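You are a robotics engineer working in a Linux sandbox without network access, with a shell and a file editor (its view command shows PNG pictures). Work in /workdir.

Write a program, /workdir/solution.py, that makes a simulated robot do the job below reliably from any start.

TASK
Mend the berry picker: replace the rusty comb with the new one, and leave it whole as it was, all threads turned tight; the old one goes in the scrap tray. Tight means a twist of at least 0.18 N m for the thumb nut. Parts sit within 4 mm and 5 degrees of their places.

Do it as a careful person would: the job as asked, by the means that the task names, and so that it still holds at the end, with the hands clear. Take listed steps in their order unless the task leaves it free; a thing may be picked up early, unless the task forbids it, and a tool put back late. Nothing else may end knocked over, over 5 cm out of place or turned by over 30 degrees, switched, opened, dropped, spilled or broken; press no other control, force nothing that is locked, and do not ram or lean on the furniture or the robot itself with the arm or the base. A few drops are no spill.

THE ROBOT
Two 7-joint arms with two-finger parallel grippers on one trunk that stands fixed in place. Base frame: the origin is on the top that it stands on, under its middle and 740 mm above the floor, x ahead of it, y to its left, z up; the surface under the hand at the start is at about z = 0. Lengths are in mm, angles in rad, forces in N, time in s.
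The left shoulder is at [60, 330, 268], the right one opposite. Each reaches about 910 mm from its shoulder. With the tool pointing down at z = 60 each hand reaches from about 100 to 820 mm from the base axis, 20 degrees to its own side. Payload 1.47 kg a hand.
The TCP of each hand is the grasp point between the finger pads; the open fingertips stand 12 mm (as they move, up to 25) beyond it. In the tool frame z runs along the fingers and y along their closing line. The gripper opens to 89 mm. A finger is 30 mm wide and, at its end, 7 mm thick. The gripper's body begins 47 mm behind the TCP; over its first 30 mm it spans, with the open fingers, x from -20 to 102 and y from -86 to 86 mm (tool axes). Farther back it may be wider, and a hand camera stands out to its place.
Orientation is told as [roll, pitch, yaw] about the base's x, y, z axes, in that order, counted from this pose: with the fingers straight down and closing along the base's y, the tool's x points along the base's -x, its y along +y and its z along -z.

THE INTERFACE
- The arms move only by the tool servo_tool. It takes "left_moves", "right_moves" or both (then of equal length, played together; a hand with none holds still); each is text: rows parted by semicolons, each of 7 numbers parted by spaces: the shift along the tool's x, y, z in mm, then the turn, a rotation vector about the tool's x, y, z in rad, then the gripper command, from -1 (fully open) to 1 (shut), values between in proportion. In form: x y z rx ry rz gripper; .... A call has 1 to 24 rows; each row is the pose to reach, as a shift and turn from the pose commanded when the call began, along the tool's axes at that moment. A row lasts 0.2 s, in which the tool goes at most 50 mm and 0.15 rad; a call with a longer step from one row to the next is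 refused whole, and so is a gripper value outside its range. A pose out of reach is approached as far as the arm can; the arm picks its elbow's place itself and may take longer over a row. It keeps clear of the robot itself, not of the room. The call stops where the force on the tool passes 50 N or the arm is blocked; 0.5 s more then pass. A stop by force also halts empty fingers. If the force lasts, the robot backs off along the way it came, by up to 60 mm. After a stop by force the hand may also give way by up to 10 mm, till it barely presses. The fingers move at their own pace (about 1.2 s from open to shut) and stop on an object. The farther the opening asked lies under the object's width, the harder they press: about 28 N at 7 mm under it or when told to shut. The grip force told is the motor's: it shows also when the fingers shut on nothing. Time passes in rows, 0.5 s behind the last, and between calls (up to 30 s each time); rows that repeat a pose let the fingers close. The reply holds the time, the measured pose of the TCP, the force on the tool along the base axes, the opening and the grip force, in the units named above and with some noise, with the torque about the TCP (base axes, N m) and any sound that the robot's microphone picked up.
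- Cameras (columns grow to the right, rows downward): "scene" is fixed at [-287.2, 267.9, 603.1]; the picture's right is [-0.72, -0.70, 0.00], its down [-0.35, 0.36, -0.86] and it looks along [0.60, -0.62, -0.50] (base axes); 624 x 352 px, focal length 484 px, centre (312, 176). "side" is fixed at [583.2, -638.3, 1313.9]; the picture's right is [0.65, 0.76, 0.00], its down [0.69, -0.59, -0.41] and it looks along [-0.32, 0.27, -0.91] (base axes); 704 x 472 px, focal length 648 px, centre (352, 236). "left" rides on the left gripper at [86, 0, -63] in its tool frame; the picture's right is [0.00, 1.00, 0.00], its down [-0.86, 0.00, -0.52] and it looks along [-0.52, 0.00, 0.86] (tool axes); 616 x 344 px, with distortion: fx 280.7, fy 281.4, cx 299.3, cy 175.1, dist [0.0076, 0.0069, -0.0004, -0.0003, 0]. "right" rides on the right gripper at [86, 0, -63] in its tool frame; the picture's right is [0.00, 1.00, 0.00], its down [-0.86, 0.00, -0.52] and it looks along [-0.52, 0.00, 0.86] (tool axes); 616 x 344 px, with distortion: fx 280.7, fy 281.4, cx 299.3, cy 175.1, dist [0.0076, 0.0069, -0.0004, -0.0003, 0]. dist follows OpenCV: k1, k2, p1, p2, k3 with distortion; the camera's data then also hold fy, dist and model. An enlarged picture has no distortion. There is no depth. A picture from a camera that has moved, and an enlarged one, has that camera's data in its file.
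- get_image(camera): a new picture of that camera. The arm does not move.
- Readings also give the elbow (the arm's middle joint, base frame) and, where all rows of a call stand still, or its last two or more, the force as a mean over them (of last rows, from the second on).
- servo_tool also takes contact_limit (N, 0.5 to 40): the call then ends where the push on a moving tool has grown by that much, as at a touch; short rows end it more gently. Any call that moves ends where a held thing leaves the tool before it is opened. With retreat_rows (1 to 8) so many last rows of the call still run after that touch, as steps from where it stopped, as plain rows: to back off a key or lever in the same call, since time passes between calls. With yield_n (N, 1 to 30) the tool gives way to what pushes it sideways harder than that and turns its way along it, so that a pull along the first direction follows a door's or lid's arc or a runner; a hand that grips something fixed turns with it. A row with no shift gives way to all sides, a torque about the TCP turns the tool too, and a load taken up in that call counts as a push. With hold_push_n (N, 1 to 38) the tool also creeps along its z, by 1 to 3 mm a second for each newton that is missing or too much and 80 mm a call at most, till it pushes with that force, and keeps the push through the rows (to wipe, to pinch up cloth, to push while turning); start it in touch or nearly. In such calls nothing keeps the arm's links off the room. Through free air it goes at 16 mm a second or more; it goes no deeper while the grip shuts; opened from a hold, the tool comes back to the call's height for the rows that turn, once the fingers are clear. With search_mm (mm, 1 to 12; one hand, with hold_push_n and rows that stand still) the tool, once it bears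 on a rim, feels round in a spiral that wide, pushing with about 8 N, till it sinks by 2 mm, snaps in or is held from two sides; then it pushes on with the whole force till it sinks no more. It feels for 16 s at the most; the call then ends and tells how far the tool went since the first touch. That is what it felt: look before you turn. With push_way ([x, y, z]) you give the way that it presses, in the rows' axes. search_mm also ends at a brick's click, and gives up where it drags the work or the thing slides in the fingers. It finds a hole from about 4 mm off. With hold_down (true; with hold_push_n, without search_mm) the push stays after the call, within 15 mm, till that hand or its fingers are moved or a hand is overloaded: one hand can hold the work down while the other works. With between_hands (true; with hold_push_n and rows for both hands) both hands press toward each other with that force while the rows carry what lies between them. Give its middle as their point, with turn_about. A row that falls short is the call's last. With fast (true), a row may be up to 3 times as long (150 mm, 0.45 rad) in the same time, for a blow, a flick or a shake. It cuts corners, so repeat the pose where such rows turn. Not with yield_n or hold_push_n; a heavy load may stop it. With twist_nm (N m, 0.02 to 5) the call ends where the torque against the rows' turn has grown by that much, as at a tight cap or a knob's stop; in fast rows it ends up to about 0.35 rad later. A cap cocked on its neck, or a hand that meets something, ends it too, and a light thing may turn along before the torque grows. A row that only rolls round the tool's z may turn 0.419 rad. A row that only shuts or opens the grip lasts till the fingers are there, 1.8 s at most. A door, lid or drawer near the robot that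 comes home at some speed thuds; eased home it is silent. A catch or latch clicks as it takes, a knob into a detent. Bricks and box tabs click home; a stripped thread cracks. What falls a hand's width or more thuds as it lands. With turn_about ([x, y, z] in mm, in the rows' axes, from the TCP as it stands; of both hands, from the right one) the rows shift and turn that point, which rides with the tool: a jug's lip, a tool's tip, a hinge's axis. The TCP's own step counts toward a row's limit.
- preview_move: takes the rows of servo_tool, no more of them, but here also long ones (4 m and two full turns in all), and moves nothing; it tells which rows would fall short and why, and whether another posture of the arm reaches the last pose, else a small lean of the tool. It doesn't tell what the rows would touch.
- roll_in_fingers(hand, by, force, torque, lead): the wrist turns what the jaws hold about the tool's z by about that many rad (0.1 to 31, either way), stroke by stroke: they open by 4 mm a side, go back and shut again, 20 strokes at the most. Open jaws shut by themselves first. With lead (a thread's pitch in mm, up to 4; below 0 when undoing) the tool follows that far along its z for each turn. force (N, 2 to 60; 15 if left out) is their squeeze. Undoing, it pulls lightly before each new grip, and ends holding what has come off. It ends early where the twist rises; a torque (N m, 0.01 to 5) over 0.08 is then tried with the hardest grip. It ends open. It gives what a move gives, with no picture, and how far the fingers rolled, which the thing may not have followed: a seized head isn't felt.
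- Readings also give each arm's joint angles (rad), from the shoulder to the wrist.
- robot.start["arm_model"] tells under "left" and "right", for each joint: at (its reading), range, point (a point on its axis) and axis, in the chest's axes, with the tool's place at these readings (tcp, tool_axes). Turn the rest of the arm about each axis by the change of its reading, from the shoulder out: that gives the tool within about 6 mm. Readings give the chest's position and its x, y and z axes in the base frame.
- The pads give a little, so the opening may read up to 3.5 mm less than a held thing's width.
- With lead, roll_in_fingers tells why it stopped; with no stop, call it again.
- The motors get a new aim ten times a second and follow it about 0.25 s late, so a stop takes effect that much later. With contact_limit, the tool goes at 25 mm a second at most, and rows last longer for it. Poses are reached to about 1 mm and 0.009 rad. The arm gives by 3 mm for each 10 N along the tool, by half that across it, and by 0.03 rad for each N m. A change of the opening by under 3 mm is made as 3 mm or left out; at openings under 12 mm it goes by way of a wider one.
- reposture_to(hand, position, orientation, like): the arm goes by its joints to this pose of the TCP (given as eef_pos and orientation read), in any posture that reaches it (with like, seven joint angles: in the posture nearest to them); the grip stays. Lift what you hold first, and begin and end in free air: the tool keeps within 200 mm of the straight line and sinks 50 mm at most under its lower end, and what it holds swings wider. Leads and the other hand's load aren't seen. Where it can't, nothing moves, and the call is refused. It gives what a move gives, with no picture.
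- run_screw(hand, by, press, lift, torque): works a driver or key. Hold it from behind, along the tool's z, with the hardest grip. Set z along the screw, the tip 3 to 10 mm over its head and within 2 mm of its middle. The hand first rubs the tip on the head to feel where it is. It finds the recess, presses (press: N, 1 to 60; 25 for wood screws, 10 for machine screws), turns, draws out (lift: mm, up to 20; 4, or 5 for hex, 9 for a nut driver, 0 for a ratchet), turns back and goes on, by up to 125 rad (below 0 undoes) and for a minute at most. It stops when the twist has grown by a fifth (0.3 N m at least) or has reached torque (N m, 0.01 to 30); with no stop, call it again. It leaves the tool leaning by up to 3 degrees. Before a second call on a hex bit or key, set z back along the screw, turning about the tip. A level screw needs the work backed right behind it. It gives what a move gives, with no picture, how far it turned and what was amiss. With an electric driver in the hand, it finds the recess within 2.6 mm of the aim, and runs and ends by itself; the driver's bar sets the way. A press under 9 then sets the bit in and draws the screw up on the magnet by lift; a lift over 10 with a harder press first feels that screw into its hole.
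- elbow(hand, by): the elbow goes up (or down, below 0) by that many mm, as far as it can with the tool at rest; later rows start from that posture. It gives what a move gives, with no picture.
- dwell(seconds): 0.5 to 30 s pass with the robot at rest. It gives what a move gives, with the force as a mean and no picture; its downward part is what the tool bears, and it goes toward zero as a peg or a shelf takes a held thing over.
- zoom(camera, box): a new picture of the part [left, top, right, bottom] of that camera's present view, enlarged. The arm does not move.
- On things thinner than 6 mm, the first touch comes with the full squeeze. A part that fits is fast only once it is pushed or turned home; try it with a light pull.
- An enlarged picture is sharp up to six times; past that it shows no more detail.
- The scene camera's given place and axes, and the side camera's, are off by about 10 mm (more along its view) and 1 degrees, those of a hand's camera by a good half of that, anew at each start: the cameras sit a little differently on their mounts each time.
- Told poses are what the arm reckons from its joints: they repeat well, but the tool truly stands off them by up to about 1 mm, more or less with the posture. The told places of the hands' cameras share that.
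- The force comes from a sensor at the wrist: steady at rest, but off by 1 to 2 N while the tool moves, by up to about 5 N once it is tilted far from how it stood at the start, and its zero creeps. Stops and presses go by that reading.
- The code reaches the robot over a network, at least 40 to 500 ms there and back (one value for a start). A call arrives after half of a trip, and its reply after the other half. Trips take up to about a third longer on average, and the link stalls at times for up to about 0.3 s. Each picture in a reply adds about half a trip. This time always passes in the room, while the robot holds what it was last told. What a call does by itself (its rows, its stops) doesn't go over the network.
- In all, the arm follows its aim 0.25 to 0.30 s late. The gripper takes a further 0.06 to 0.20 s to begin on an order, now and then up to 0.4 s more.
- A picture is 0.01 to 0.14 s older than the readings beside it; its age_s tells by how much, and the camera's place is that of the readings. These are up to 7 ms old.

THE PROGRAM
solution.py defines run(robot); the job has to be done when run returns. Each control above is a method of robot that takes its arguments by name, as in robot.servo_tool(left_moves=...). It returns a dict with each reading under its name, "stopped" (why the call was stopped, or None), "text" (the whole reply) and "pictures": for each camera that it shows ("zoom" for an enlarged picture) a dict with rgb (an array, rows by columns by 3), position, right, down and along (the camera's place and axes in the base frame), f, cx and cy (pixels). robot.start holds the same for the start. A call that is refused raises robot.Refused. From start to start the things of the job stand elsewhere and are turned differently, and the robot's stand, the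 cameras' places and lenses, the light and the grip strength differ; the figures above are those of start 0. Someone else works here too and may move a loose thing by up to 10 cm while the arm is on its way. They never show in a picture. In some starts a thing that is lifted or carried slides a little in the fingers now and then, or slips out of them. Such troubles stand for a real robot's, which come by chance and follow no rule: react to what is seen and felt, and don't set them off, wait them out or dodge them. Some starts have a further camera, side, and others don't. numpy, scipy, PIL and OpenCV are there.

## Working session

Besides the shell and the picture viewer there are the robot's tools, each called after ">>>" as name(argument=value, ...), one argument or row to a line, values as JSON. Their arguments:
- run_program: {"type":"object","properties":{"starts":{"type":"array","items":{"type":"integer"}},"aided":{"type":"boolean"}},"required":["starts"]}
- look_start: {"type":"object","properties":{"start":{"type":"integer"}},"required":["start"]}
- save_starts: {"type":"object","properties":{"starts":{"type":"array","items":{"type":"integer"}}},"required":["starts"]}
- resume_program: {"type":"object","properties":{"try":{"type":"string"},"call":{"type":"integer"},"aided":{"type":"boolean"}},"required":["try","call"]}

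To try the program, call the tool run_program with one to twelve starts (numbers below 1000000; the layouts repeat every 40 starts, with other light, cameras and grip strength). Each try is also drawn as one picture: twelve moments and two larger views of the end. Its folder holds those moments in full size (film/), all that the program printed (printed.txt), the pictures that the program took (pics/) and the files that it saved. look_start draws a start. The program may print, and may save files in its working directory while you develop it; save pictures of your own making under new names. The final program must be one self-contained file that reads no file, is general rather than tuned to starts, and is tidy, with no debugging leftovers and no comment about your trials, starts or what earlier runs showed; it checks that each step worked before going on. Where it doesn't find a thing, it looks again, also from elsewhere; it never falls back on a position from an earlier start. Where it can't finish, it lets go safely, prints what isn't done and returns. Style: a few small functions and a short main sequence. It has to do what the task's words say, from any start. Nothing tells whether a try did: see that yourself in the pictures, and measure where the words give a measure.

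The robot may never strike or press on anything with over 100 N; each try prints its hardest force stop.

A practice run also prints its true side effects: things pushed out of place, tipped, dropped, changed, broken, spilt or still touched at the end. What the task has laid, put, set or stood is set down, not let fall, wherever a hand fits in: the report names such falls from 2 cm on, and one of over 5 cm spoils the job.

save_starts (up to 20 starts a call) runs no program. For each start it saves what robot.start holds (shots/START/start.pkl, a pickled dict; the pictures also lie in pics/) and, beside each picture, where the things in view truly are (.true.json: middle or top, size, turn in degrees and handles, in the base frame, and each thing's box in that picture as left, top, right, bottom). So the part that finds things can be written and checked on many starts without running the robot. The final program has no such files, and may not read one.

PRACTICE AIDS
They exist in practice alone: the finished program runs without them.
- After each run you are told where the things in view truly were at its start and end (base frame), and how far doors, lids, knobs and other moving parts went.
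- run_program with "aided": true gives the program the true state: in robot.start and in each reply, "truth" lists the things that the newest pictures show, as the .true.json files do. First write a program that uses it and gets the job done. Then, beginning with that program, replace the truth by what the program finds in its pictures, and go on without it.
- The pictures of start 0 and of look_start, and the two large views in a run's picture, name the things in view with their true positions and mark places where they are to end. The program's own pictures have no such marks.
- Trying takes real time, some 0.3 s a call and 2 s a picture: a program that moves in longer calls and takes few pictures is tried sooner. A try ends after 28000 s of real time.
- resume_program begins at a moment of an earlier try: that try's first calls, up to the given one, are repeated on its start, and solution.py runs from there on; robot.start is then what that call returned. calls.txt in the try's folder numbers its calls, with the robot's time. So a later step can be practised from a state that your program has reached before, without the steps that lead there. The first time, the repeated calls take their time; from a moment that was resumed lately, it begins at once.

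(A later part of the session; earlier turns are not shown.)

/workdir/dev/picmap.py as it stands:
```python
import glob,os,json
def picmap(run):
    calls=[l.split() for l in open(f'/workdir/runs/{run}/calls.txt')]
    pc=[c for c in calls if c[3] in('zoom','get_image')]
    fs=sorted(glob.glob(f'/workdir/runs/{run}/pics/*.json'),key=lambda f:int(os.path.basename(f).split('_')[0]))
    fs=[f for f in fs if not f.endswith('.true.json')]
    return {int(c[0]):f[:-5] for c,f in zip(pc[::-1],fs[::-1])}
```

View /workdir/runs/047_start248/film.png

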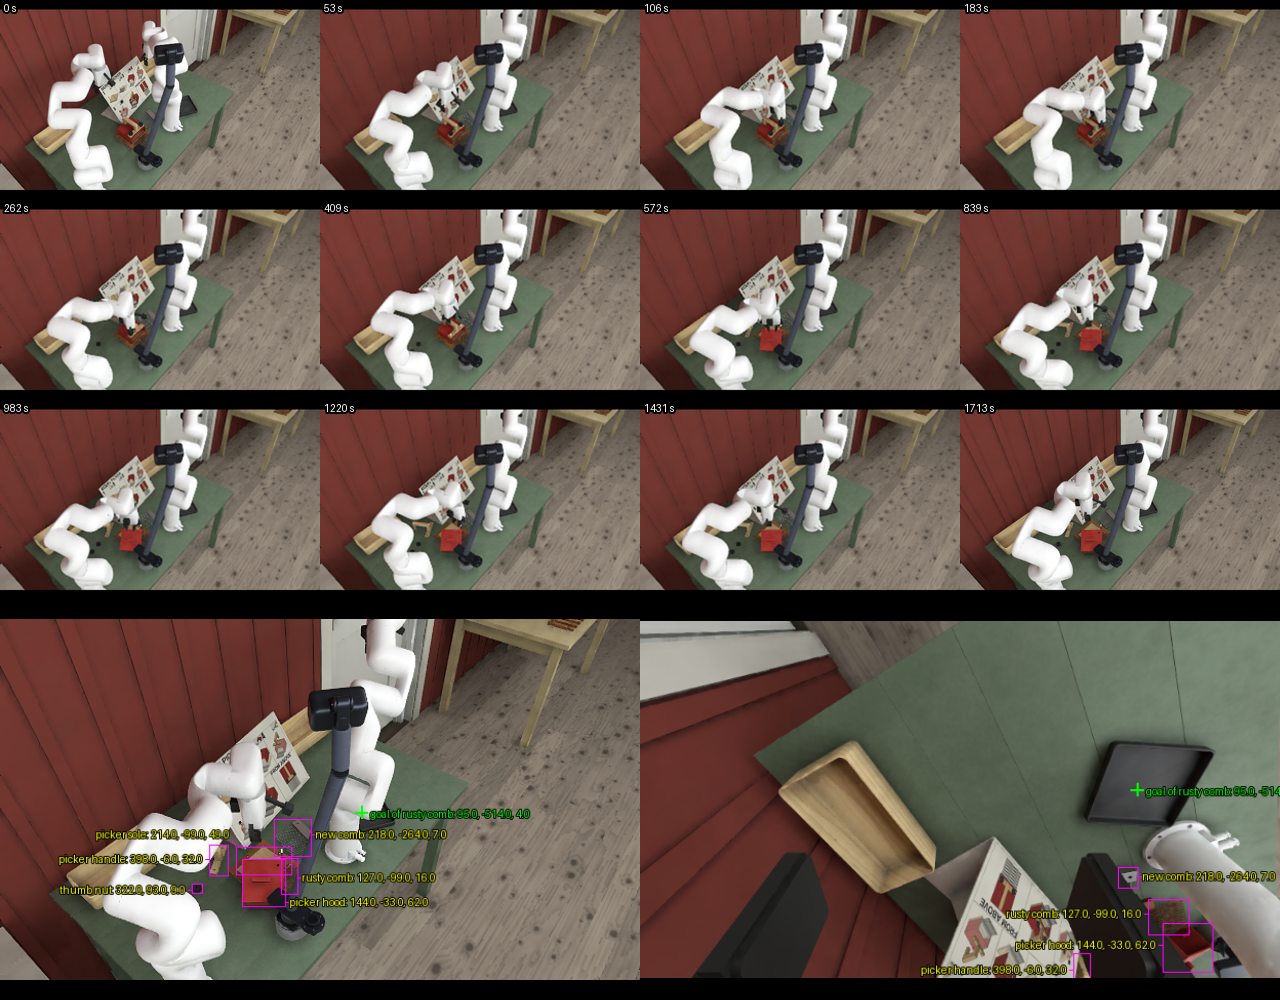

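View /workdir/runs/047_start250/film.png

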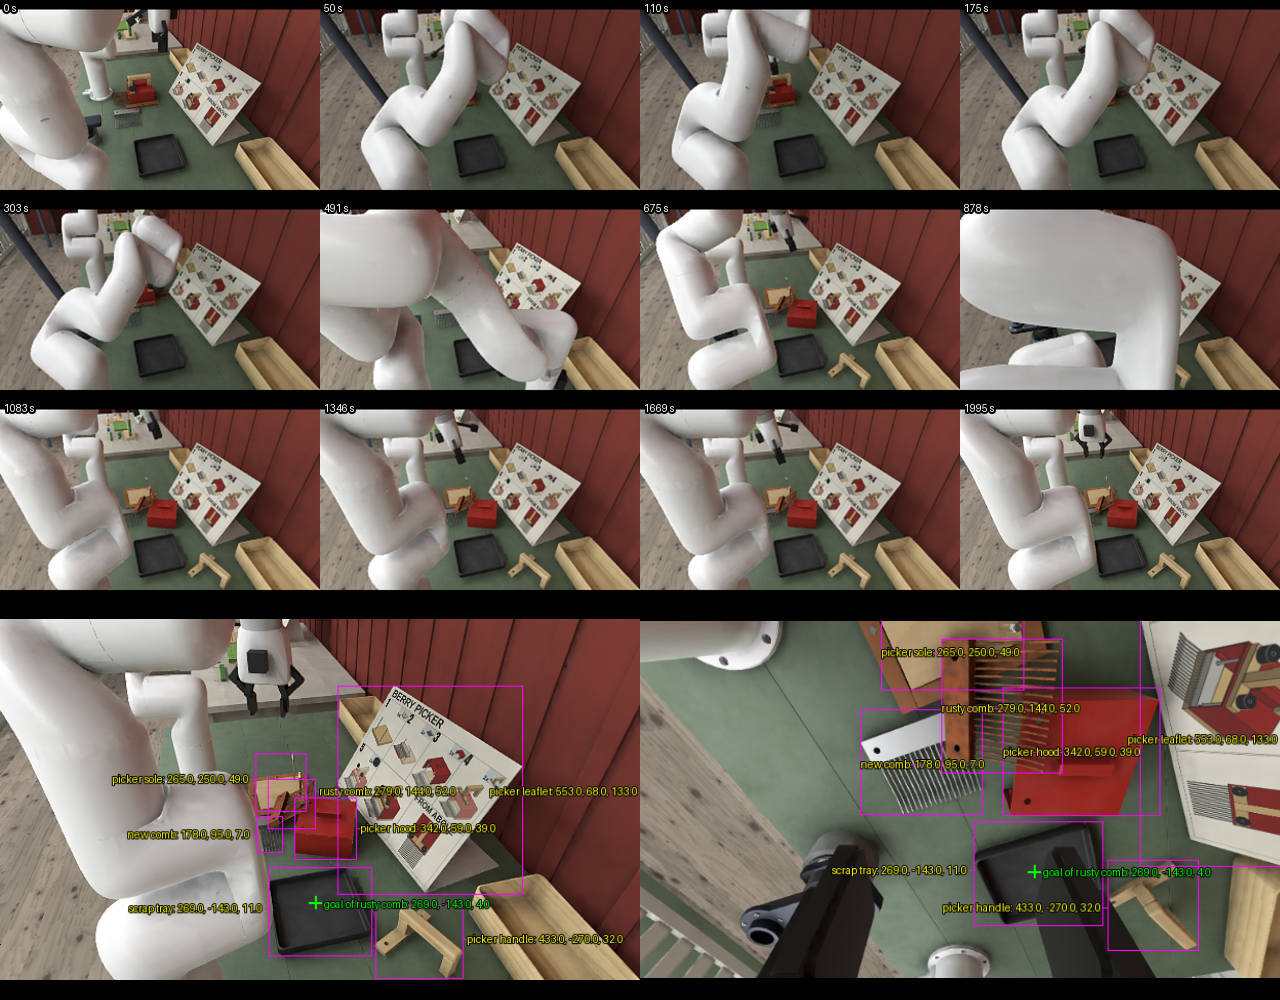

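View /workdir/runs/047_start255/film.png

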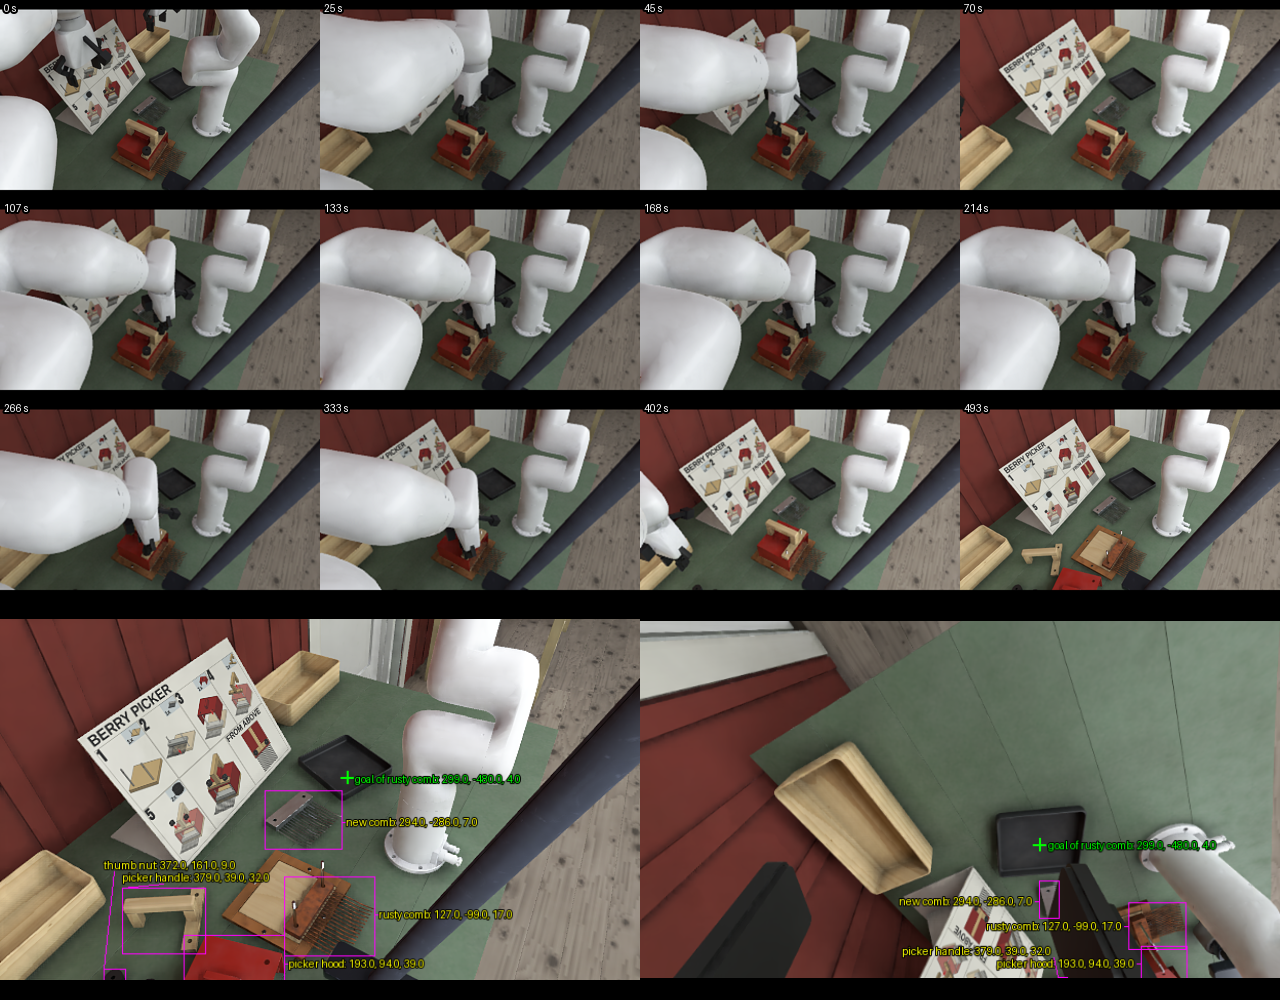

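```bash
cd /workdir && ls runs/047_start255 runs/047_start248 | head -30; sed -n 330,392p src/d_job.py; sed -n 1,110p src/a_head.py; for s in 248 250; do grep -n "get_image" runs/047_start$s/calls.txt | head -14 | tr '\n' ';'; echo; done; ls runs/047_start248/pics | sed -n 60,100p | tr '\n' ' '; echo; ls runs/047_start250/pics | sed -n 80,150p | tr '\n' ' '; cat dev/pm.py
```

```text
runs/047_start248:
calls.txt
film
film.png
pics
printed.txt
solution.py

runs/047_start255:
calls.txt
film
film.png
pics
printed.txt
solution.py


# ---------------------------------------------------------------- putting

def tool_pose(arm, pose, level, *tilts):
    """The TCP and the angles that bring the held part to a pose, with its underside at that level."""
    angles = pose[2] + arm.turn, *tilts
    return np.r_[pose[:2], level] - attitude(*angles).apply(arm.offset), *angles


def lower(arm, level):
    """Lowers the held part until it bears, firmly enough to right a tilt; tells how far over this level that is."""
    z = level + arm.offset[2]
    if arm.holding() and (arm.pos[2] < z + 12 or arm.feel_to(z + 10, 4, 8)):
        arm.feel_to(z - 6, 1.2, 8)
    if not arm.holding():
        raise Trouble(f"the {arm.held.name} has slipped out")
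    return arm.measured()[0][2] - z


def release(arm, pose, level):
    part, arm.held = arm.held, None
    part.pose, part.level = pose, level
    arm.jaws(part.width + 9)
    arm.to_height(max(arm.pos[2], CLEAR))


def set_down(arm, pose, level, within):
    """Sets the held part down at a pose, unless it meets something on the way; tells whether it did."""
    arm.go(*tool_pose(arm, pose, arm.travel))
    check_hold(arm)
    if lower(arm, level) > within + SAG * arm.askew:
        lift(arm)
        return False
    release(arm, pose, level)
    return True


def set_aside(arm, table):
    part = arm.held
    while part.spot is None or not set_down(arm, part.spot, 0.0, 12):
        part.spot = table.reserve(arm, part)


def place_in_tray(yaw):
    """The pose of a comb that lies in the tray at this yaw."""
    return np.r_[TRAY.pose[:2] + 36 * heading(yaw), yaw]


def in_tray(comb):
    return not comb.perched and np.linalg.norm(comb.pose - place_in_tray(comb.pose[2])) < 20


def lay_in_tray(arm):
    comb = arm.held
    for yaw in sorted(TRAY.pose[2] + np.arange(4) * TURN / 4, key=lambda yaw: abs(wrap(yaw + arm.turn - arm.yaw))):
        if arm.reaches(*tool_pose(arm, place_in_tray(yaw), TRAY.top)[:2]):
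            set_down(arm, place_in_tray(yaw), TRAY.top, 8)
            break
    find_tray(arm)
    if arm.held or not in_tray(comb):
        raise Trouble(f"the {comb.name} is not in the tray")

"""Mends the berry picker: takes it apart, scraps the rusty comb and builds it up with the new one.

Lengths are in mm, angles in rad, forces in N. A part's pose is (x, y, yaw): the point midway
between its holes, and the way from there to its back, that is, away from the tines.
"""
import itertools
from dataclasses import dataclass, replace

import cv2
import numpy as np
from scipy import ndimage
from scipy.optimize import least_squares
from scipy.spatial.transform import Rotation

TURN = 2 * np.pi
DOWN = Rotation.from_matrix(np.diag([-1.0, 1.0, -1.0]))  # the tool at roll = pitch = yaw = 0
SPAN = 92.0           # from stud to stud
CLEAR = 190.0         # height of the TCP at which the fingers pass over everything on the table
LANE = 270.0          # the x along which the hand crosses the table, short of what stands at its far side
STROKE = TURN / 5     # what a nut is turned by in one grip: two of its ten flats
LEAD = 1.0            # the studs' thread
THREAD = 6.0          # how far a nut runs on it
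NOD = 0.09            # the tilt, tines down, at which the sole's back edge passes over the frame
LEAN = 0.06           # the tilt to one side at which one corner of the sole dips into it
SAG = 45.0            # how much lower a part may hang that sits askew in the fingers
FINGER_CORNER = (-15.0, 0.0, 25.0)  # the corner of the fingertips that is away from the camera, in the tool's axes
LEVELS = (0.0, 25.0, 50.0, 75.0, 100.0)  # the heights at which a fallen part is looked for
TRIES = 8
CELL = 3.0            # grid of the table maps
GRID = np.stack(np.meshgrid(np.arange(-30, 660, CELL), np.arange(-720, 720, CELL), indexing="ij"), -1)


class Trouble(Exception):
    """A step did not work out."""


class OutOfReach(Trouble):
    """A loose part is not where the arm can get at it."""


@dataclass(eq=False)
class Part:
    """What a part looks like and how it is held."""
    name: str
    top: float             # height of its holes' rims over its underside
    crown: float = 0.0     # its height where it is held
    rims: tuple = ()       # circles seen at a hole: radius, depth (of a sunk one only the far half shows)
    patches: tuple = ()    # colour, height(s), from x, to x, from |y|, to |y|
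    holes: tuple = (-SPAN / 2, SPAN / 2)
    seat: float = 0.0      # height of its underside on the picker
    aside: float = 0.0     # how far beside the picker's middle it sits
    grip: tuple = (0, 0)   # the TCP when holding it: behind the holes, over its underside
    width: float = 0.0     # between the jaws
    turns: tuple = (0.0,)  # the yaws of the tool, counted from the part's, at which it can be held
    hollow: float = 0.0    # how far over its underside the studs first meet it
    travel: float = 120.0  # height of its underside while it is carried
    middle: float = 0.0    # how far behind the holes its middle lies
    radius: float = 0.0    # what it takes up round its middle
    room: float = 105.0    # the free table that it and the hand need there
    likeness: float = 0.8  # the least match of its patches that is worth a closer look
    spot: np.ndarray = None  # the pose on the table that is kept free for it
    pose: np.ndarray = None
    level: float = 0.0     # the present height of its underside
    mounted: bool = True
    missed: tuple = ()     # the yaws at which the hand met with something on its way down to it

    @property
    def round(self):
        return len(self.holes) == 1

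    @property
    def perched(self):
        """Whether it has fallen on top of something, where it may lie aslant."""
        return not self.mounted and self.level > 6

    def rim_points(self, pose=None):
        x, y, yaw = self.pose if pose is None else pose
        return np.array([[*([x, y] + d * heading(yaw + TURN / 4)), self.level + self.top] for d in self.holes])


NEW_COMB = Part("new comb", top=14, crown=14, rims=((4.05, 0),), seat=12, grip=(0, 31), width=32, middle=-42, radius=88,
                turns=(TURN / 4, -TURN / 4), mounted=False,
                patches=(("steel", 14, -13, 13, 0, 58), ("not wires", 14, -13, 13, 0, 58), ("wires", 4, -90, -20, 0, 48),
                         ("not steel", 7, 21, 33, 0, 58), ("not steel", 7, -15, 15, 66, 78)))
OLD_COMB = replace(NEW_COMB, name="rusty comb", mounted=True,
                   patches=(("rust", 14, -13, 13, 0, 58), ("rust", 14, -13, 13, 30, 58), ("brown", 4, -90, -20, 0, 48),
                            ("not rust", 7, 21, 33, 0, 58), ("not rust", 7, -15, 15, 66, 78)))
NUT = Part("thumb nut", top=17, crown=17, rims=((3.3, 0),), holes=(0.0,), seat=84, level=84, grip=(0, 28), width=28,
           turns=tuple(np.arange(10) * TURN / 10), travel=162, radius=28, likeness=0.9,
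           patches=(("dark", 17, -10, 10, 0, 10), ("not dark", 8, -8, 12, 20, 28), ("not dark", 8, -30, -22, 0, 22)))
NUTS = tuple(replace(NUT, aside=aside) for aside in (-SPAN / 2, SPAN / 2))
HANDLE = Part("handle", top=10, crown=64, rims=((4.0, 0),), seat=74, grip=(30, 72), width=22, middle=47, radius=88, room=92,
              patches=(("wood", 10, -10, 10, 20, 60), ("wood", 64, -8, 100, 0, 9),
                       ("not wood", 5, -30, -20, 20, 60), ("not wood", 5, 20, 30, 35, 60)))
HOOD = Part("hood", top=62, crown=78, rims=((4.3, 0), (4.2, 2)), seat=12, grip=(42, 89), width=14, hollow=60,
            middle=45, radius=95, room=100,
            patches=(("red", (0, 62), -13, 102, 0, 61), ("not red", (0, 62), -16, 105, 67, 79),
                     ("not red", (0, 62), -31, -19, 0, 64), ("not red", (0, 62), 108, 120, 0, 64)))
PICKER = Part("picker", top=101, crown=138, rims=NUT.rims, grip=(25, 146), width=22, turns=(TURN / 2,), travel=24, middle=45,
              patches=(("dark", 101, -9, 9, 37, 55), ("red", 74, 25, 100, 30, 60), ("wood", 138, -8, 100, 0, 9)))
STUDS = Part("studs", top=97, rims=((2.0, 0), (3.0, 1)))
TRAY = Part("scrap tray", top=4, holes=(), radius=115, mounted=False, likeness=0.85,
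            patches=(("dark", 12, -76, 76, 64, 76), ("dark", 12, 68, 80, 0, 72), ("dark", 12, -80, -68, 0, 72),
                     ("not table", 12, -70, 70, 0, 66), ("not dark", 12, -85, 85, 90, 102),
                     ("not dark", 12, 95, 107, 0, 80), ("not dark", 12, -107, -95, 0, 80)))


def heading(yaw):
    return np.array([np.cos(yaw), np.sin(yaw)])

9:9 19.3 s get_image;37:37 59.6 s get_image;41:41 64.4 s get_image;45:45 69.1 s get_image;198:198 482.5 s get_image;209:209 502.1 s get_image;241:241 548.6 s get_image;245:245 555.1 s get_image;282:282 598.2 s get_image;300:300 625.3 s get_image;325:325 659.8 s get_image;329:329 667.0 s get_image;333:333 676.3 s get_image;337:337 683.2 s get_image;
9:9 20.5 s get_image;37:37 66.1 s get_image;41:41 71.5 s get_image;45:45 76.8 s get_image;255:255 620.5 s get_image;285:285 671.4 s get_image;289:289 679.1 s get_image;293:293 695.8 s get_image;304:304 723.6 s get_image;331:331 766.8 s get_image;342:342 784.9 s get_image;360:360 810.1 s get_image;371:371 830.3 s get_image;375:375 838.6 s get_image;
1030_left.png 104_zoom.json 104_zoom.png 109_zoom.json 109_zoom.png 122_zoom.json 122_zoom.png 126_zoom.json 126_zoom.png 161_zoom.json 161_zoom.png 165_zoom.json 165_zoom.png 176_zoom.json 176_zoom.png 177_zoom.json 177_zoom.png 193_zoom.json 193_zoom.png 194_zoom.json 194_zoom.png 198_zoom.json 198_zoom.png 199_zoom.json 199_zoom.png 210_zoom.json 210_zoom.png 211_zoom.json 211_zoom.png 227_zoom.json 227_zoom.png 228_zoom.json 228_zoom.png 236_left.json 236_left.png 242_zoom.json 242_zoom.png 243_zoom.json 243_zoom.png 248_left.json 248_left.png 
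237_zoom.png 249_zoom.json 249_zoom.png 250_zoom.json 250_zoom.png 255_zoom.json 255_zoom.png 256_zoom.json 256_zoom.png 267_zoom.json 267_zoom.png 268_zoom.json 268_zoom.png 282_zoom.json 282_zoom.png 283_zoom.json 283_zoom.png 287_zoom.json 287_zoom.png 288_zoom.json 288_zoom.png 299_right.json 299_right.png 303_zoom.json 303_zoom.png 304_zoom.json 304_zoom.png 320_zoom.json 320_zoom.png 321_zoom.json 321_zoom.png 330_right.json 330_right.png 335_right.json 335_right.png 339_right.json 339_right.png 345_zoom.json 345_zoom.png 346_zoom.json 346_zoom.png 351_right.json 351_right.png 356_zoom.json 356_zoom.png 357_zoom.json 357_zoom.png 365_zoom.json 365_zoom.png 366_zoom.json 366_zoom.png 373_zoom.json 373_zoom.png 374_zoom.json 374_zoom.png 379_right.json 379_right.png 384_zoom.json 384_zoom.png 385_zoom.json 385_zoom.png 390_right.json 390_right.png 396_zoom.json 396_zoom.png 397_zoom.json 397_zoom.png 403_zoom.json 403_zoom.png 404_zoom.json 404_zoom.png import sys,cv2,numpy as np,json
sys.path.insert(0,'/workdir/dev')
from picmap import picmap
run,a,b=sys.argv[1],int(sys.argv[2]),int(sys.argv[3]); size=int(sys.argv[4]) if len(sys.argv)>4 else 200
m=picmap(run); T=[]
times={int(l.split()[0]):l.split()[1] for l in open(f'/workdir/runs/{run}/calls.txt')}
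for c in sorted(m):
    if a<=c<=b:
        im=cv2.imread(m[c]+'.png'); j=json.load(open(m[c]+'.json')); h,w=im.shape[:2]; s=size/max(h,w); im=cv2.resize(im,None,fx=s,fy=s,interpolation=cv2.INTER_AREA)
        t=np.zeros((size,size,3),np.uint8); t[:im.shape[0],:im.shape[1]]=im[:size,:size]
        cv2.putText(t,f'{c} {times[c]}',(3,12),0,.45,(0,255,255),1)
        p=j.get('position') or j.get('camera',{}).get('position')
        cv2.putText(t,str([round(x) for x in p]),(3,size-5),0,.4,(255,255,0),1); T.append(t)
cols=1500//size
while len(T)%cols: T.append(0*T[0])
cv2.imwrite('/workdir/dev/m.png',np.vstack([np.hstack(T[i:i+cols]) for i in range(0,len(T),cols)]))
```

```bash
cd /workdir && python3 dev/pm.py 047_start248 178 345 250; cp dev/m.png dev/m248.png; python3 dev/pm.py 047_start250 240 380 250; cp dev/m.png dev/m250.png; sed -n 176,200p runs/047_start248/calls.txt | tr '\n' ';'; echo; sed -n 238,290p runs/047_start250/calls.txt | tr '\n' ';'; echo; for s in runs/04[567]*; do echo -n "$(basename $s):$(grep -c reposture $s/calls.txt)/$(grep -c get_image $s/calls.txt) "; done
```

```text
176 451.4 s servo_tool;177 452.6 s servo_tool;178 453.8 s dwell;179 454.8 s servo_tool;180 456.0 s dwell;181 456.9 s servo_tool;182 458.1 s dwell;183 461.3 s servo_tool;184 463.1 s servo_tool;185 465.2 s servo_tool;186 466.6 s servo_tool;187 467.8 s dwell;188 469.0 s dwell;189 469.2 s zoom;190 469.5 s zoom;191 471.1 s servo_tool;192 472.3 s dwell;193 473.8 s servo_tool;194 474.8 s servo_tool;195 475.8 s servo_tool;196 481.1 s servo_tool;197 482.3 s dwell;198 482.5 s get_image;199 484.6 s preview_move;200 486.5 s servo_tool;
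238 585.7 s dwell;239 586.1 s zoom;240 586.7 s zoom;241 592.2 s servo_tool;242 593.5 s dwell;243 594.9 s dwell;244 595.3 s zoom;245 595.8 s zoom;246 601.7 s servo_tool;247 603.4 s servo_tool;248 606.9 s servo_tool;249 608.3 s dwell;250 609.9 s servo_tool;251 611.6 s servo_tool;252 613.4 s servo_tool;253 618.7 s servo_tool;254 620.1 s dwell;255 620.5 s get_image;256 624.5 s preview_move;257 628.5 s servo_tool;258 629.9 s dwell;259 630.2 s zoom;260 630.8 s zoom;261 633.1 s servo_tool;262 634.2 s servo_tool;263 635.7 s servo_tool;264 637.1 s dwell;265 638.2 s servo_tool;266 639.6 s dwell;267 640.7 s servo_tool;268 642.0 s dwell;269 645.5 s servo_tool;270 647.5 s servo_tool;271 652.8 s servo_tool;272 653.9 s servo_tool;273 655.3 s dwell;274 656.6 s dwell;275 657.0 s zoom;276 657.6 s zoom;277 658.2 s preview_move;278 660.3 s servo_tool;279 661.7 s dwell;280 663.6 s servo_tool;281 665.0 s servo_tool;282 666.1 s servo_tool;283 669.7 s servo_tool;284 671.0 s dwell;285 671.4 s get_image;286 675.3 s servo_tool;287 677.4 s servo_tool;288 678.8 s dwell;289 679.1 s get_image;290 692.7 s servo_tool;
045_start224:6/6 045_start225:6/7 045_start226:6/6 045_start227:6/7 045_start228:6/6 045_start229:2/7 045_start230:6/10 045_start231:6/7 045_start232:6/10 045_start233:6/6 045_start234:6/6 045_start235:2/8 046_start230:6/6 046_start236:6/22 046_start237:6/7 046_start238:6/6 046_start239:6/14 046_start240:6/6 046_start241:2/6 046_start242:6/11 046_start243:6/6 046_start244:2/6 046_start257:6/6 046_start260:2/6 047_start245:2/7 047_start246:2/6 047_start247:2/6 047_start248:2/68 047_start249:6/21 047_start250:2/77 047_start251:2/6 047_start252:2/6 047_start253:2/6 047_start254:6/8 047_start255:2/4 047_start256:6/6 
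```

View /workdir/dev/m248.png

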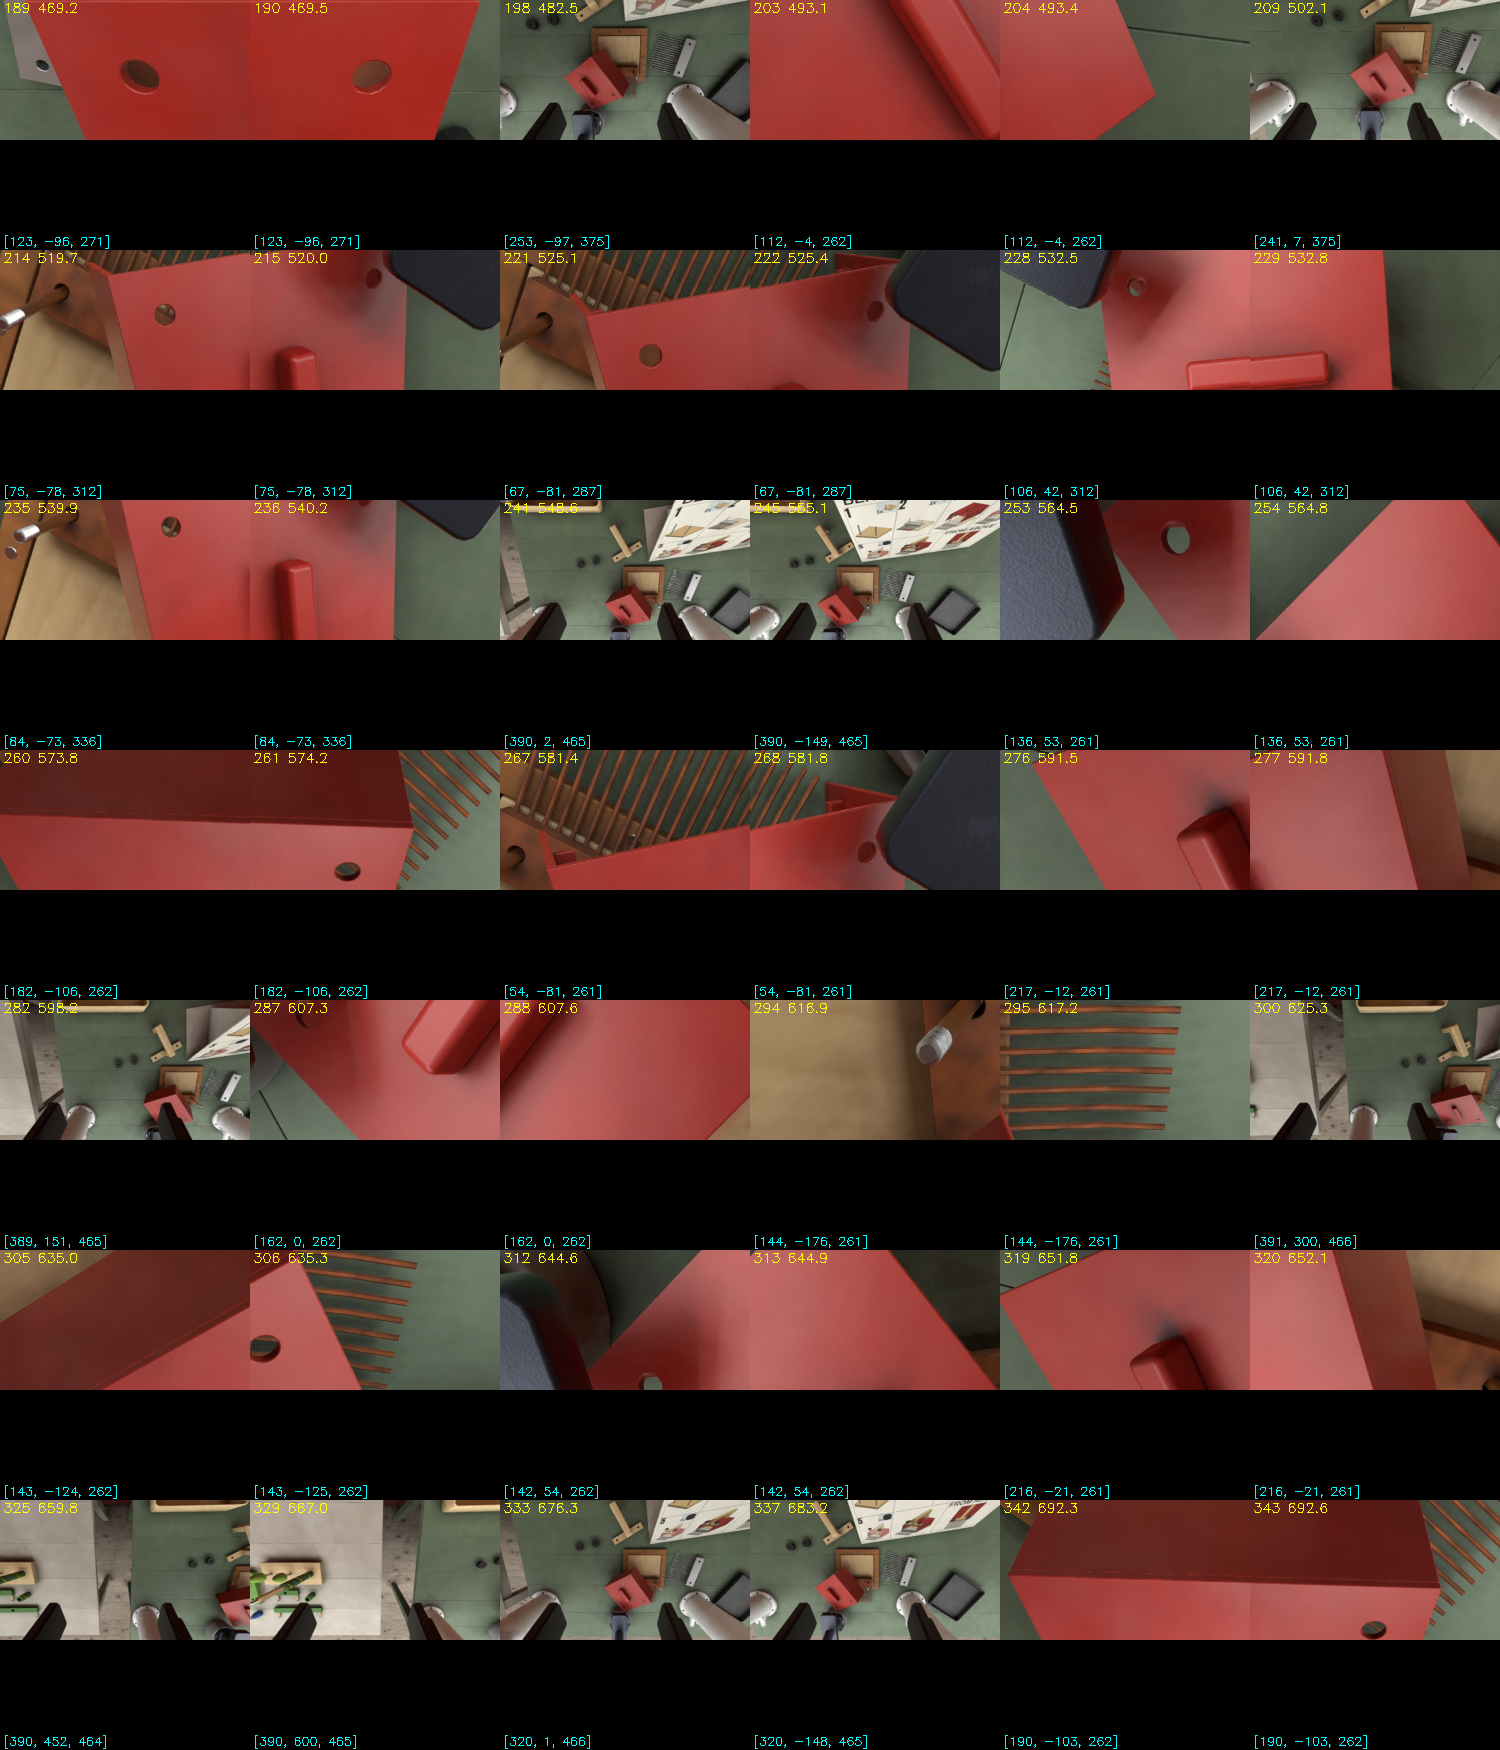

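View /workdir/dev/m250.png

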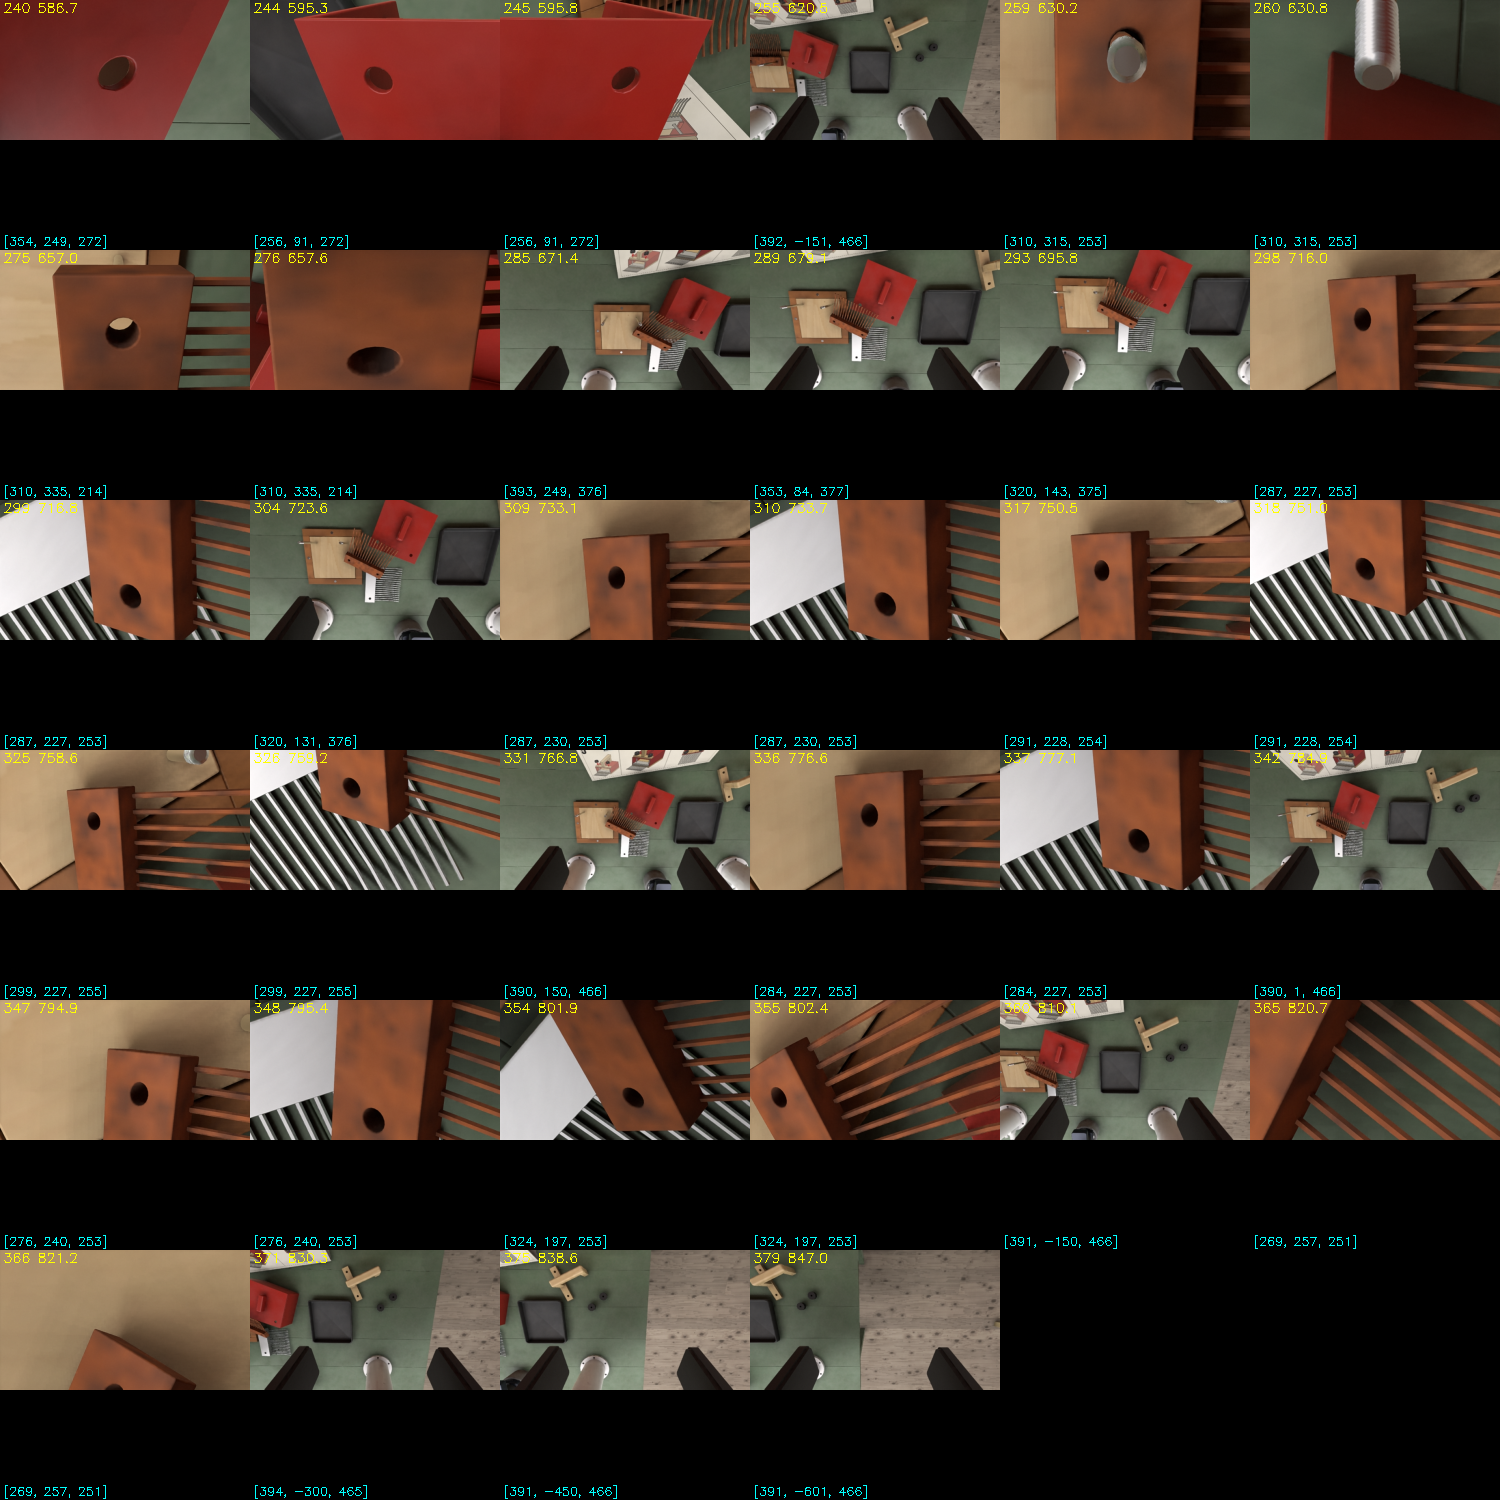

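```bash
cd /workdir && sed -n 108,200p src/a_head.py; cat src/b_see.py; cat build.sh; ls -t dev | head -30; cat dev/picmap.py
```

```text
def heading(yaw):
    return np.array([np.cos(yaw), np.sin(yaw)])


def shifted(pose, back, aside=0.0):
    return pose + np.r_[back * heading(pose[2]) + aside * heading(pose[2] + TURN / 4), 0]


def wrap(angle):
    return (angle + np.pi) % TURN - np.pi


def attitude(yaw, pitch=0.0, roll=0.0):
    return Rotation.from_euler("xyz", [roll, pitch, yaw]) * DOWN


def pose_between(holes, yaw):
    """The pose of a part with these holes; a single hole leaves the yaw as it is."""
    across = holes[-1] - holes[0]
    return np.array([*holes.mean(0)[:2], np.arctan2(-across[0], across[1]) if len(holes) > 1 else yaw])


# ---------------------------------------------------------------- seeing

class View:
    """A hand camera's picture. The fix (shift, turn) corrects the camera's told place."""

    def __init__(self, picture, fix):
        told = np.column_stack([picture[key] for key in ("right", "down", "along")])
        self.picture = picture
        self.axes = told @ Rotation.from_rotvec(fix[3:]).as_matrix()
        self.eye = picture["position"] + told @ fix[:3]
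        self.focal = picture["f"]
        self.centre = np.array([picture["cx"], picture["cy"]]) - 0.5

    def pixels(self, points):
        local = (points - self.eye) @ self.axes
        return local[..., :2] / np.maximum(local[..., 2:], 1.0) * self.focal + self.centre

    def plan(self, image, grid, z, border=cv2.BORDER_CONSTANT):
        """The image as it lies on a grid of points (x, y) at height z."""
        where = self.pixels(np.dstack([grid, np.full(grid.shape[:2], z)])).astype(np.float32)
        return cv2.remap(image.astype(np.float32), where, None, cv2.INTER_LINEAR, borderMode=border)


def colours(view):
    """How far each pixel has each of the job's colours, judged against the green of the table."""
    r, g, b = np.log(cv2.GaussianBlur(view.picture["rgb"].astype(np.float32), (0, 0), 0.8) + 10).transpose(2, 0, 1)
    green = g - (r + b) / 2
    table = green > min(0.07, np.percentile(green, 95))
    green, warm, light = (value - np.median(value[table]) for value in (green, r - b, g))

    def band(value, low, high, soft):
        return np.clip(np.minimum(value - low, high - value) / soft + 0.5, 0, 1)

    maps = {"table": band(green, -0.05, 0.1, 0.03) * band(warm, -0.2, 0.15, 0.05),
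            "steel": band(green, -0.3, -0.07, 0.03) * band(warm, -0.3, 0.25, 0.1) * band(light, -0.3, 9, 0.2),
            "dark": band(green, -0.3, -0.07, 0.03) * band(warm, -0.3, 0.2, 0.1) * band(light, -9, 0.25, 0.2),
            "wood": band(green, -0.2, -0.03, 0.03) * band(warm, 0.17, 0.5, 0.1) * band(light, -0.1, 9, 0.2),
            "rust": band(green, -0.33, -0.16, 0.04) * band(warm, 0.5, 9, 0.1),
            "brown": band(green, -0.3, -0.05, 0.04) * band(warm, 0.1, 9, 0.1) * band(light, -9, 0.1, 0.2),
            "red": band(green, -9, -0.33, 0.08),
            "green": band(green, -0.08, 9, 0.03)}
    size = 2 * round(4 * view.focal / view.eye[2]) + 1  # a little more than from tine to tine
    grey, small = np.log(view.picture["rgb"].mean(2, dtype=np.float32) + 10), (size, size)
    ripple = ndimage.grey_closing(grey, small) - ndimage.grey_opening(grey, small)
    maps["wires"] = band(ndimage.grey_opening(ripple, (2 * size + 1,) * 2), 0.2, 9, 0.15)
    return {**maps, **{"not " + name: 1 - value for name, value in maps.items()}}


def likely_poses(view, part):
    """The poses, best first, at which the picture has the part's colour patches."""
    maps, boxes = colours(view), []
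    for colour, heights, x0, x1, y0, y1 in part.patches:
        plans = [view.plan(maps[colour], GRID, part.level + z) for z in np.atleast_1d(heights)]
        plan = np.max(plans, 0) if colour.startswith("not") else np.min(plans, 0)
        boxes += [(plan, x0, x1, y0, y1), (plan, x0, x1, -y1, -y0)] if y0 else [(plan, x0, x1, -y1, y1)]
    yaws = np.arange(0, 48, 4 if part.round else 1) * TURN / 48
    dx, dy = np.mgrid[-50:51, -50:51] * CELL
    score = np.ones((len(yaws), *GRID.shape[:2]), np.float32)
    for layer, yaw in zip(score, yaws):
        x, y = dx * np.cos(yaw) + dy * np.sin(yaw), dy * np.cos(yaw) - dx * np.sin(yaw)
        for plan, x0, x1, y0, y1 in boxes:
            patch = ((x >= x0) & (x <= x1) & (y >= y0) & (y <= y1)).astype(np.float32)
            layer *= np.maximum(cv2.filter2D(plan, -1, patch / patch.sum(), borderType=cv2.BORDER_CONSTANT), 0)
    score = ndimage.gaussian_filter(score, (0.5, 1, 1), mode="wrap") ** (1 / len(boxes))
    peaks = np.argwhere((score == ndimage.maximum_filter(score, 13, mode="wrap")) & (score > 0.55))
    return sorted(((score[k, i, j], np.array([*GRID[i, j], yaws[k]])) for k, i, j in peaks), key=lambda p: -p[0])


def best_pose(views, part):
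    """The pose at which the views show the part best, or None."""
    found = [match for view in views for match in likely_poses(view, part)[:1] if match[0] > part.likeness]
    return max(found, key=lambda match: match[0])[1] if found else None


def lying_pose(view, near):
    """The pose, with the yaw along its axis, of a nut that is seen from above to lie on its side near a point, or None."""
    span = np.arange(-36, 36, 0.5)
    grid = np.stack(np.meshgrid(span, span, indexing="ij"), -1) + near[:2]
    outline = view.plan(colours(view)["not green"], grid, NUT.width / 2) > 0.5
    blobs, count = ndimage.label(ndimage.binary_opening(outline, iterations=4))
    for points in (grid[blobs == label + 1] for label in range(count)):
        spreads, axes = np.linalg.eigh(np.cov(points.T))
        length, width = np.sqrt(12 * spreads)
        log('  blob', points.mean(0), round(length, 1), round(width, 1), round(np.arctan2(axes[1, 0], axes[0, 0]), 2))  #D
        if 11 < length < 0.8 * width and 20 < width < 34:
            return np.r_[points.mean(0), np.arctan2(axes[1, 0], axes[0, 0])]
    return None


def rim_centres(view, point, rims, window, step=0.125):
    """The best (score, centre) of a hole's rims near a point, at the height of that point."""
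    span = np.arange(-window - 6, window + 6, step)
    grid = np.stack(np.meshgrid(span, span, indexing="ij"), -1) + point[:2]
    plan = cv2.GaussianBlur(view.plan(view.picture["rgb"], grid, point[2], cv2.BORDER_REPLICATE), (0, 0), 1.5)
    slope = cv2.Sobel(plan, cv2.CV_32F, 0, 1) + 1j * cv2.Sobel(plan, cv2.CV_32F, 1, 0)
    edges = (slope ** 2).sum(2)  # doubled angles: a rim counts whether it is light or dark inside
    strength = np.sqrt(abs(edges)) + 1e-3
    edges /= strength * (cv2.dilate(strength, np.ones((7, 7))) + 2 * np.median(strength))
    slant = complex(*(point - view.eye)[:2]) / (view.eye[2] - point[2])
    dx, dy = np.mgrid[-48:49, -48:49] * step
    kernel = np.zeros(dx.shape, complex)
    for radius, depth in rims:
        spoke = dx + 1j * dy + depth * slant
        shown = (spoke * slant.conjugate()).real >= 0 if depth else 1
        kernel += shown * np.exp(2j * np.angle(spoke) - 0.5 * ((abs(spoke) - radius) / step) ** 2)
    kernel /= abs(kernel).sum()
    score = cv2.filter2D(edges.real, -1, kernel.real) + cv2.filter2D(edges.imag, -1, kernel.imag)
    peaks = np.argwhere(score == ndimage.maximum_filter(score, 9))
    best = sorted(peaks, key=lambda p: -score[tuple(p)])[:6]
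    return [(score[i, j], np.array([*grid[i, j], point[2]])) for i, j in best]


def holes_in(views, part, expected, window, least=0.35):
    """The part's holes, each from its own view and at the height expected, or None."""
    found = [rim_centres(view, point, part.rims, window) for view, point in zip(views, expected)]
    best, holes = least, None
    for choice in itertools.product(*found):
        scores, centres = map(np.array, zip(*choice))
        score = np.prod(np.maximum(scores, 0)) ** (1 / len(scores))
        if len(centres) == 2:
            score -= max(0, abs(np.linalg.norm(centres[1] - centres[0]) - SPAN) - 2) / 60
        if score > best:
            best, holes = score, centres
    log('  holes', part.name, '%.2f' % best, [[round(float(s), 2) for s, _ in f[:2]] for f in found], None if holes is None else (holes - expected)[:, :2].round(2).tolist(), None if holes is None else round(np.linalg.norm(holes[0] - holes[-1]), 2))  #D
    return holes


def raised(eye, holes, rise):
    """Where holes seen from the eye lie if they are that much higher than was thought."""
    return holes + (eye - holes) * rise / (eye[2] - holes[:, 2:])


def rise_of(sightings):
    """How much higher holes must lie for their sightings (eye, holes) to agree with each other and the span."""
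    def misfit(rise):
        seen = np.array([raised(eye, holes, rise) for eye, holes in sightings])
        spans = np.linalg.norm(np.diff(seen, axis=1), axis=2)
        return (np.diff(seen, axis=0) ** 2).sum() + ((spans - SPAN) ** 2).sum() + 1e-6 * rise ** 2

    return min(np.arange(-100, 101) / 4, key=misfit)


def sightings_in(shots, fix, mark, pair, window, least=0.35):
    """The (picture, pixel) of both of a pair of holes, for each shot that shows them."""
    sightings = []
    for views in ([View(picture, fix) for picture in shot] for shot in shots):
        holes = holes_in(views, mark, pair, window, least)
        if holes is not None:
            sightings.append([(view.picture, view.pixels(hole)) for view, hole in zip(views, holes)])
    return sightings


def camera_fix(sightings, guess):
    """The fix that makes all sightings (picture, pixel) of a pair of holes agree, and that pair."""
    def errors(x):
        fix, pair = x[:6], x[6:].reshape(2, 3)
        misses = []
        for sighting in sightings:
            for (picture, pixel), point in zip(sighting, pair):
                view = View(picture, fix)
                misses += list((view.pixels(point) - pixel) * np.linalg.norm(point - view.eye) / view.focal)
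        return np.r_[np.array(misses) / 0.15, (np.linalg.norm(pair[1] - pair[0]) - SPAN) / 0.2,
                     (pair - guess)[:, 2] / 0.5, fix[:3] / [6, 6, 12], fix[3:] / 0.012]

    x = np.r_[np.zeros(6), guess.ravel()]
    for loss in ("linear", "soft_l1", "cauchy"):
        x = least_squares(errors, x, x_scale="jac", loss=loss, f_scale=2).x
    log('  fix', len(sightings), x[:3].round(2), (x[3:6] * 1000).round(1), 'worst', (np.sort(abs(errors(x)[:4 * len(sightings)]))[-3:] * .15).round(2), x[6:].round(2))  #D
    return x[:6], x[6:].reshape(2, 3)
#!/bin/bash
# ./build.sh dev|final
cd /workdir
if [ "$1" = final ]; then cat src/a_head.py src/b_see.py src/c_arm.py src/d_job.py | grep -v '#D$' > solution.py
else cat src/a_head.py src/b_see.py src/c_arm.py src/d_job.py src/z_debug.py $2 > solution.py; fi
python3 -m py_compile solution.py && wc -l solution.py
m250.png
m.png
m248.png
way239.py
ev2.py
rise230.py
m2.png
ev.py
res137.py
ly2.py
ly.py
seatstat.py
cap.py
m220.png
pm.py
flip2.py
nut4.py
nut3.py
flip.py
off.py
picmap.py
mont.py
inject.py
t11.py
t10.py
t9.py
t8.py
t7.py
zm.py
t6.py
import glob,os,json
def picmap(run):
    calls=[l.split() for l in open(f'/workdir/runs/{run}/calls.txt')]
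    pc=[c for c in calls if c[3] in('zoom','get_image')]
    fs=sorted(glob.glob(f'/workdir/runs/{run}/pics/*.json'),key=lambda f:int(os.path.basename(f).split('_')[0]))
    fs=[f for f in fs if not f.endswith('.true.json')]
    return {int(c[0]):f[:-5] for c,f in zip(pc[::-1],fs[::-1])}
```

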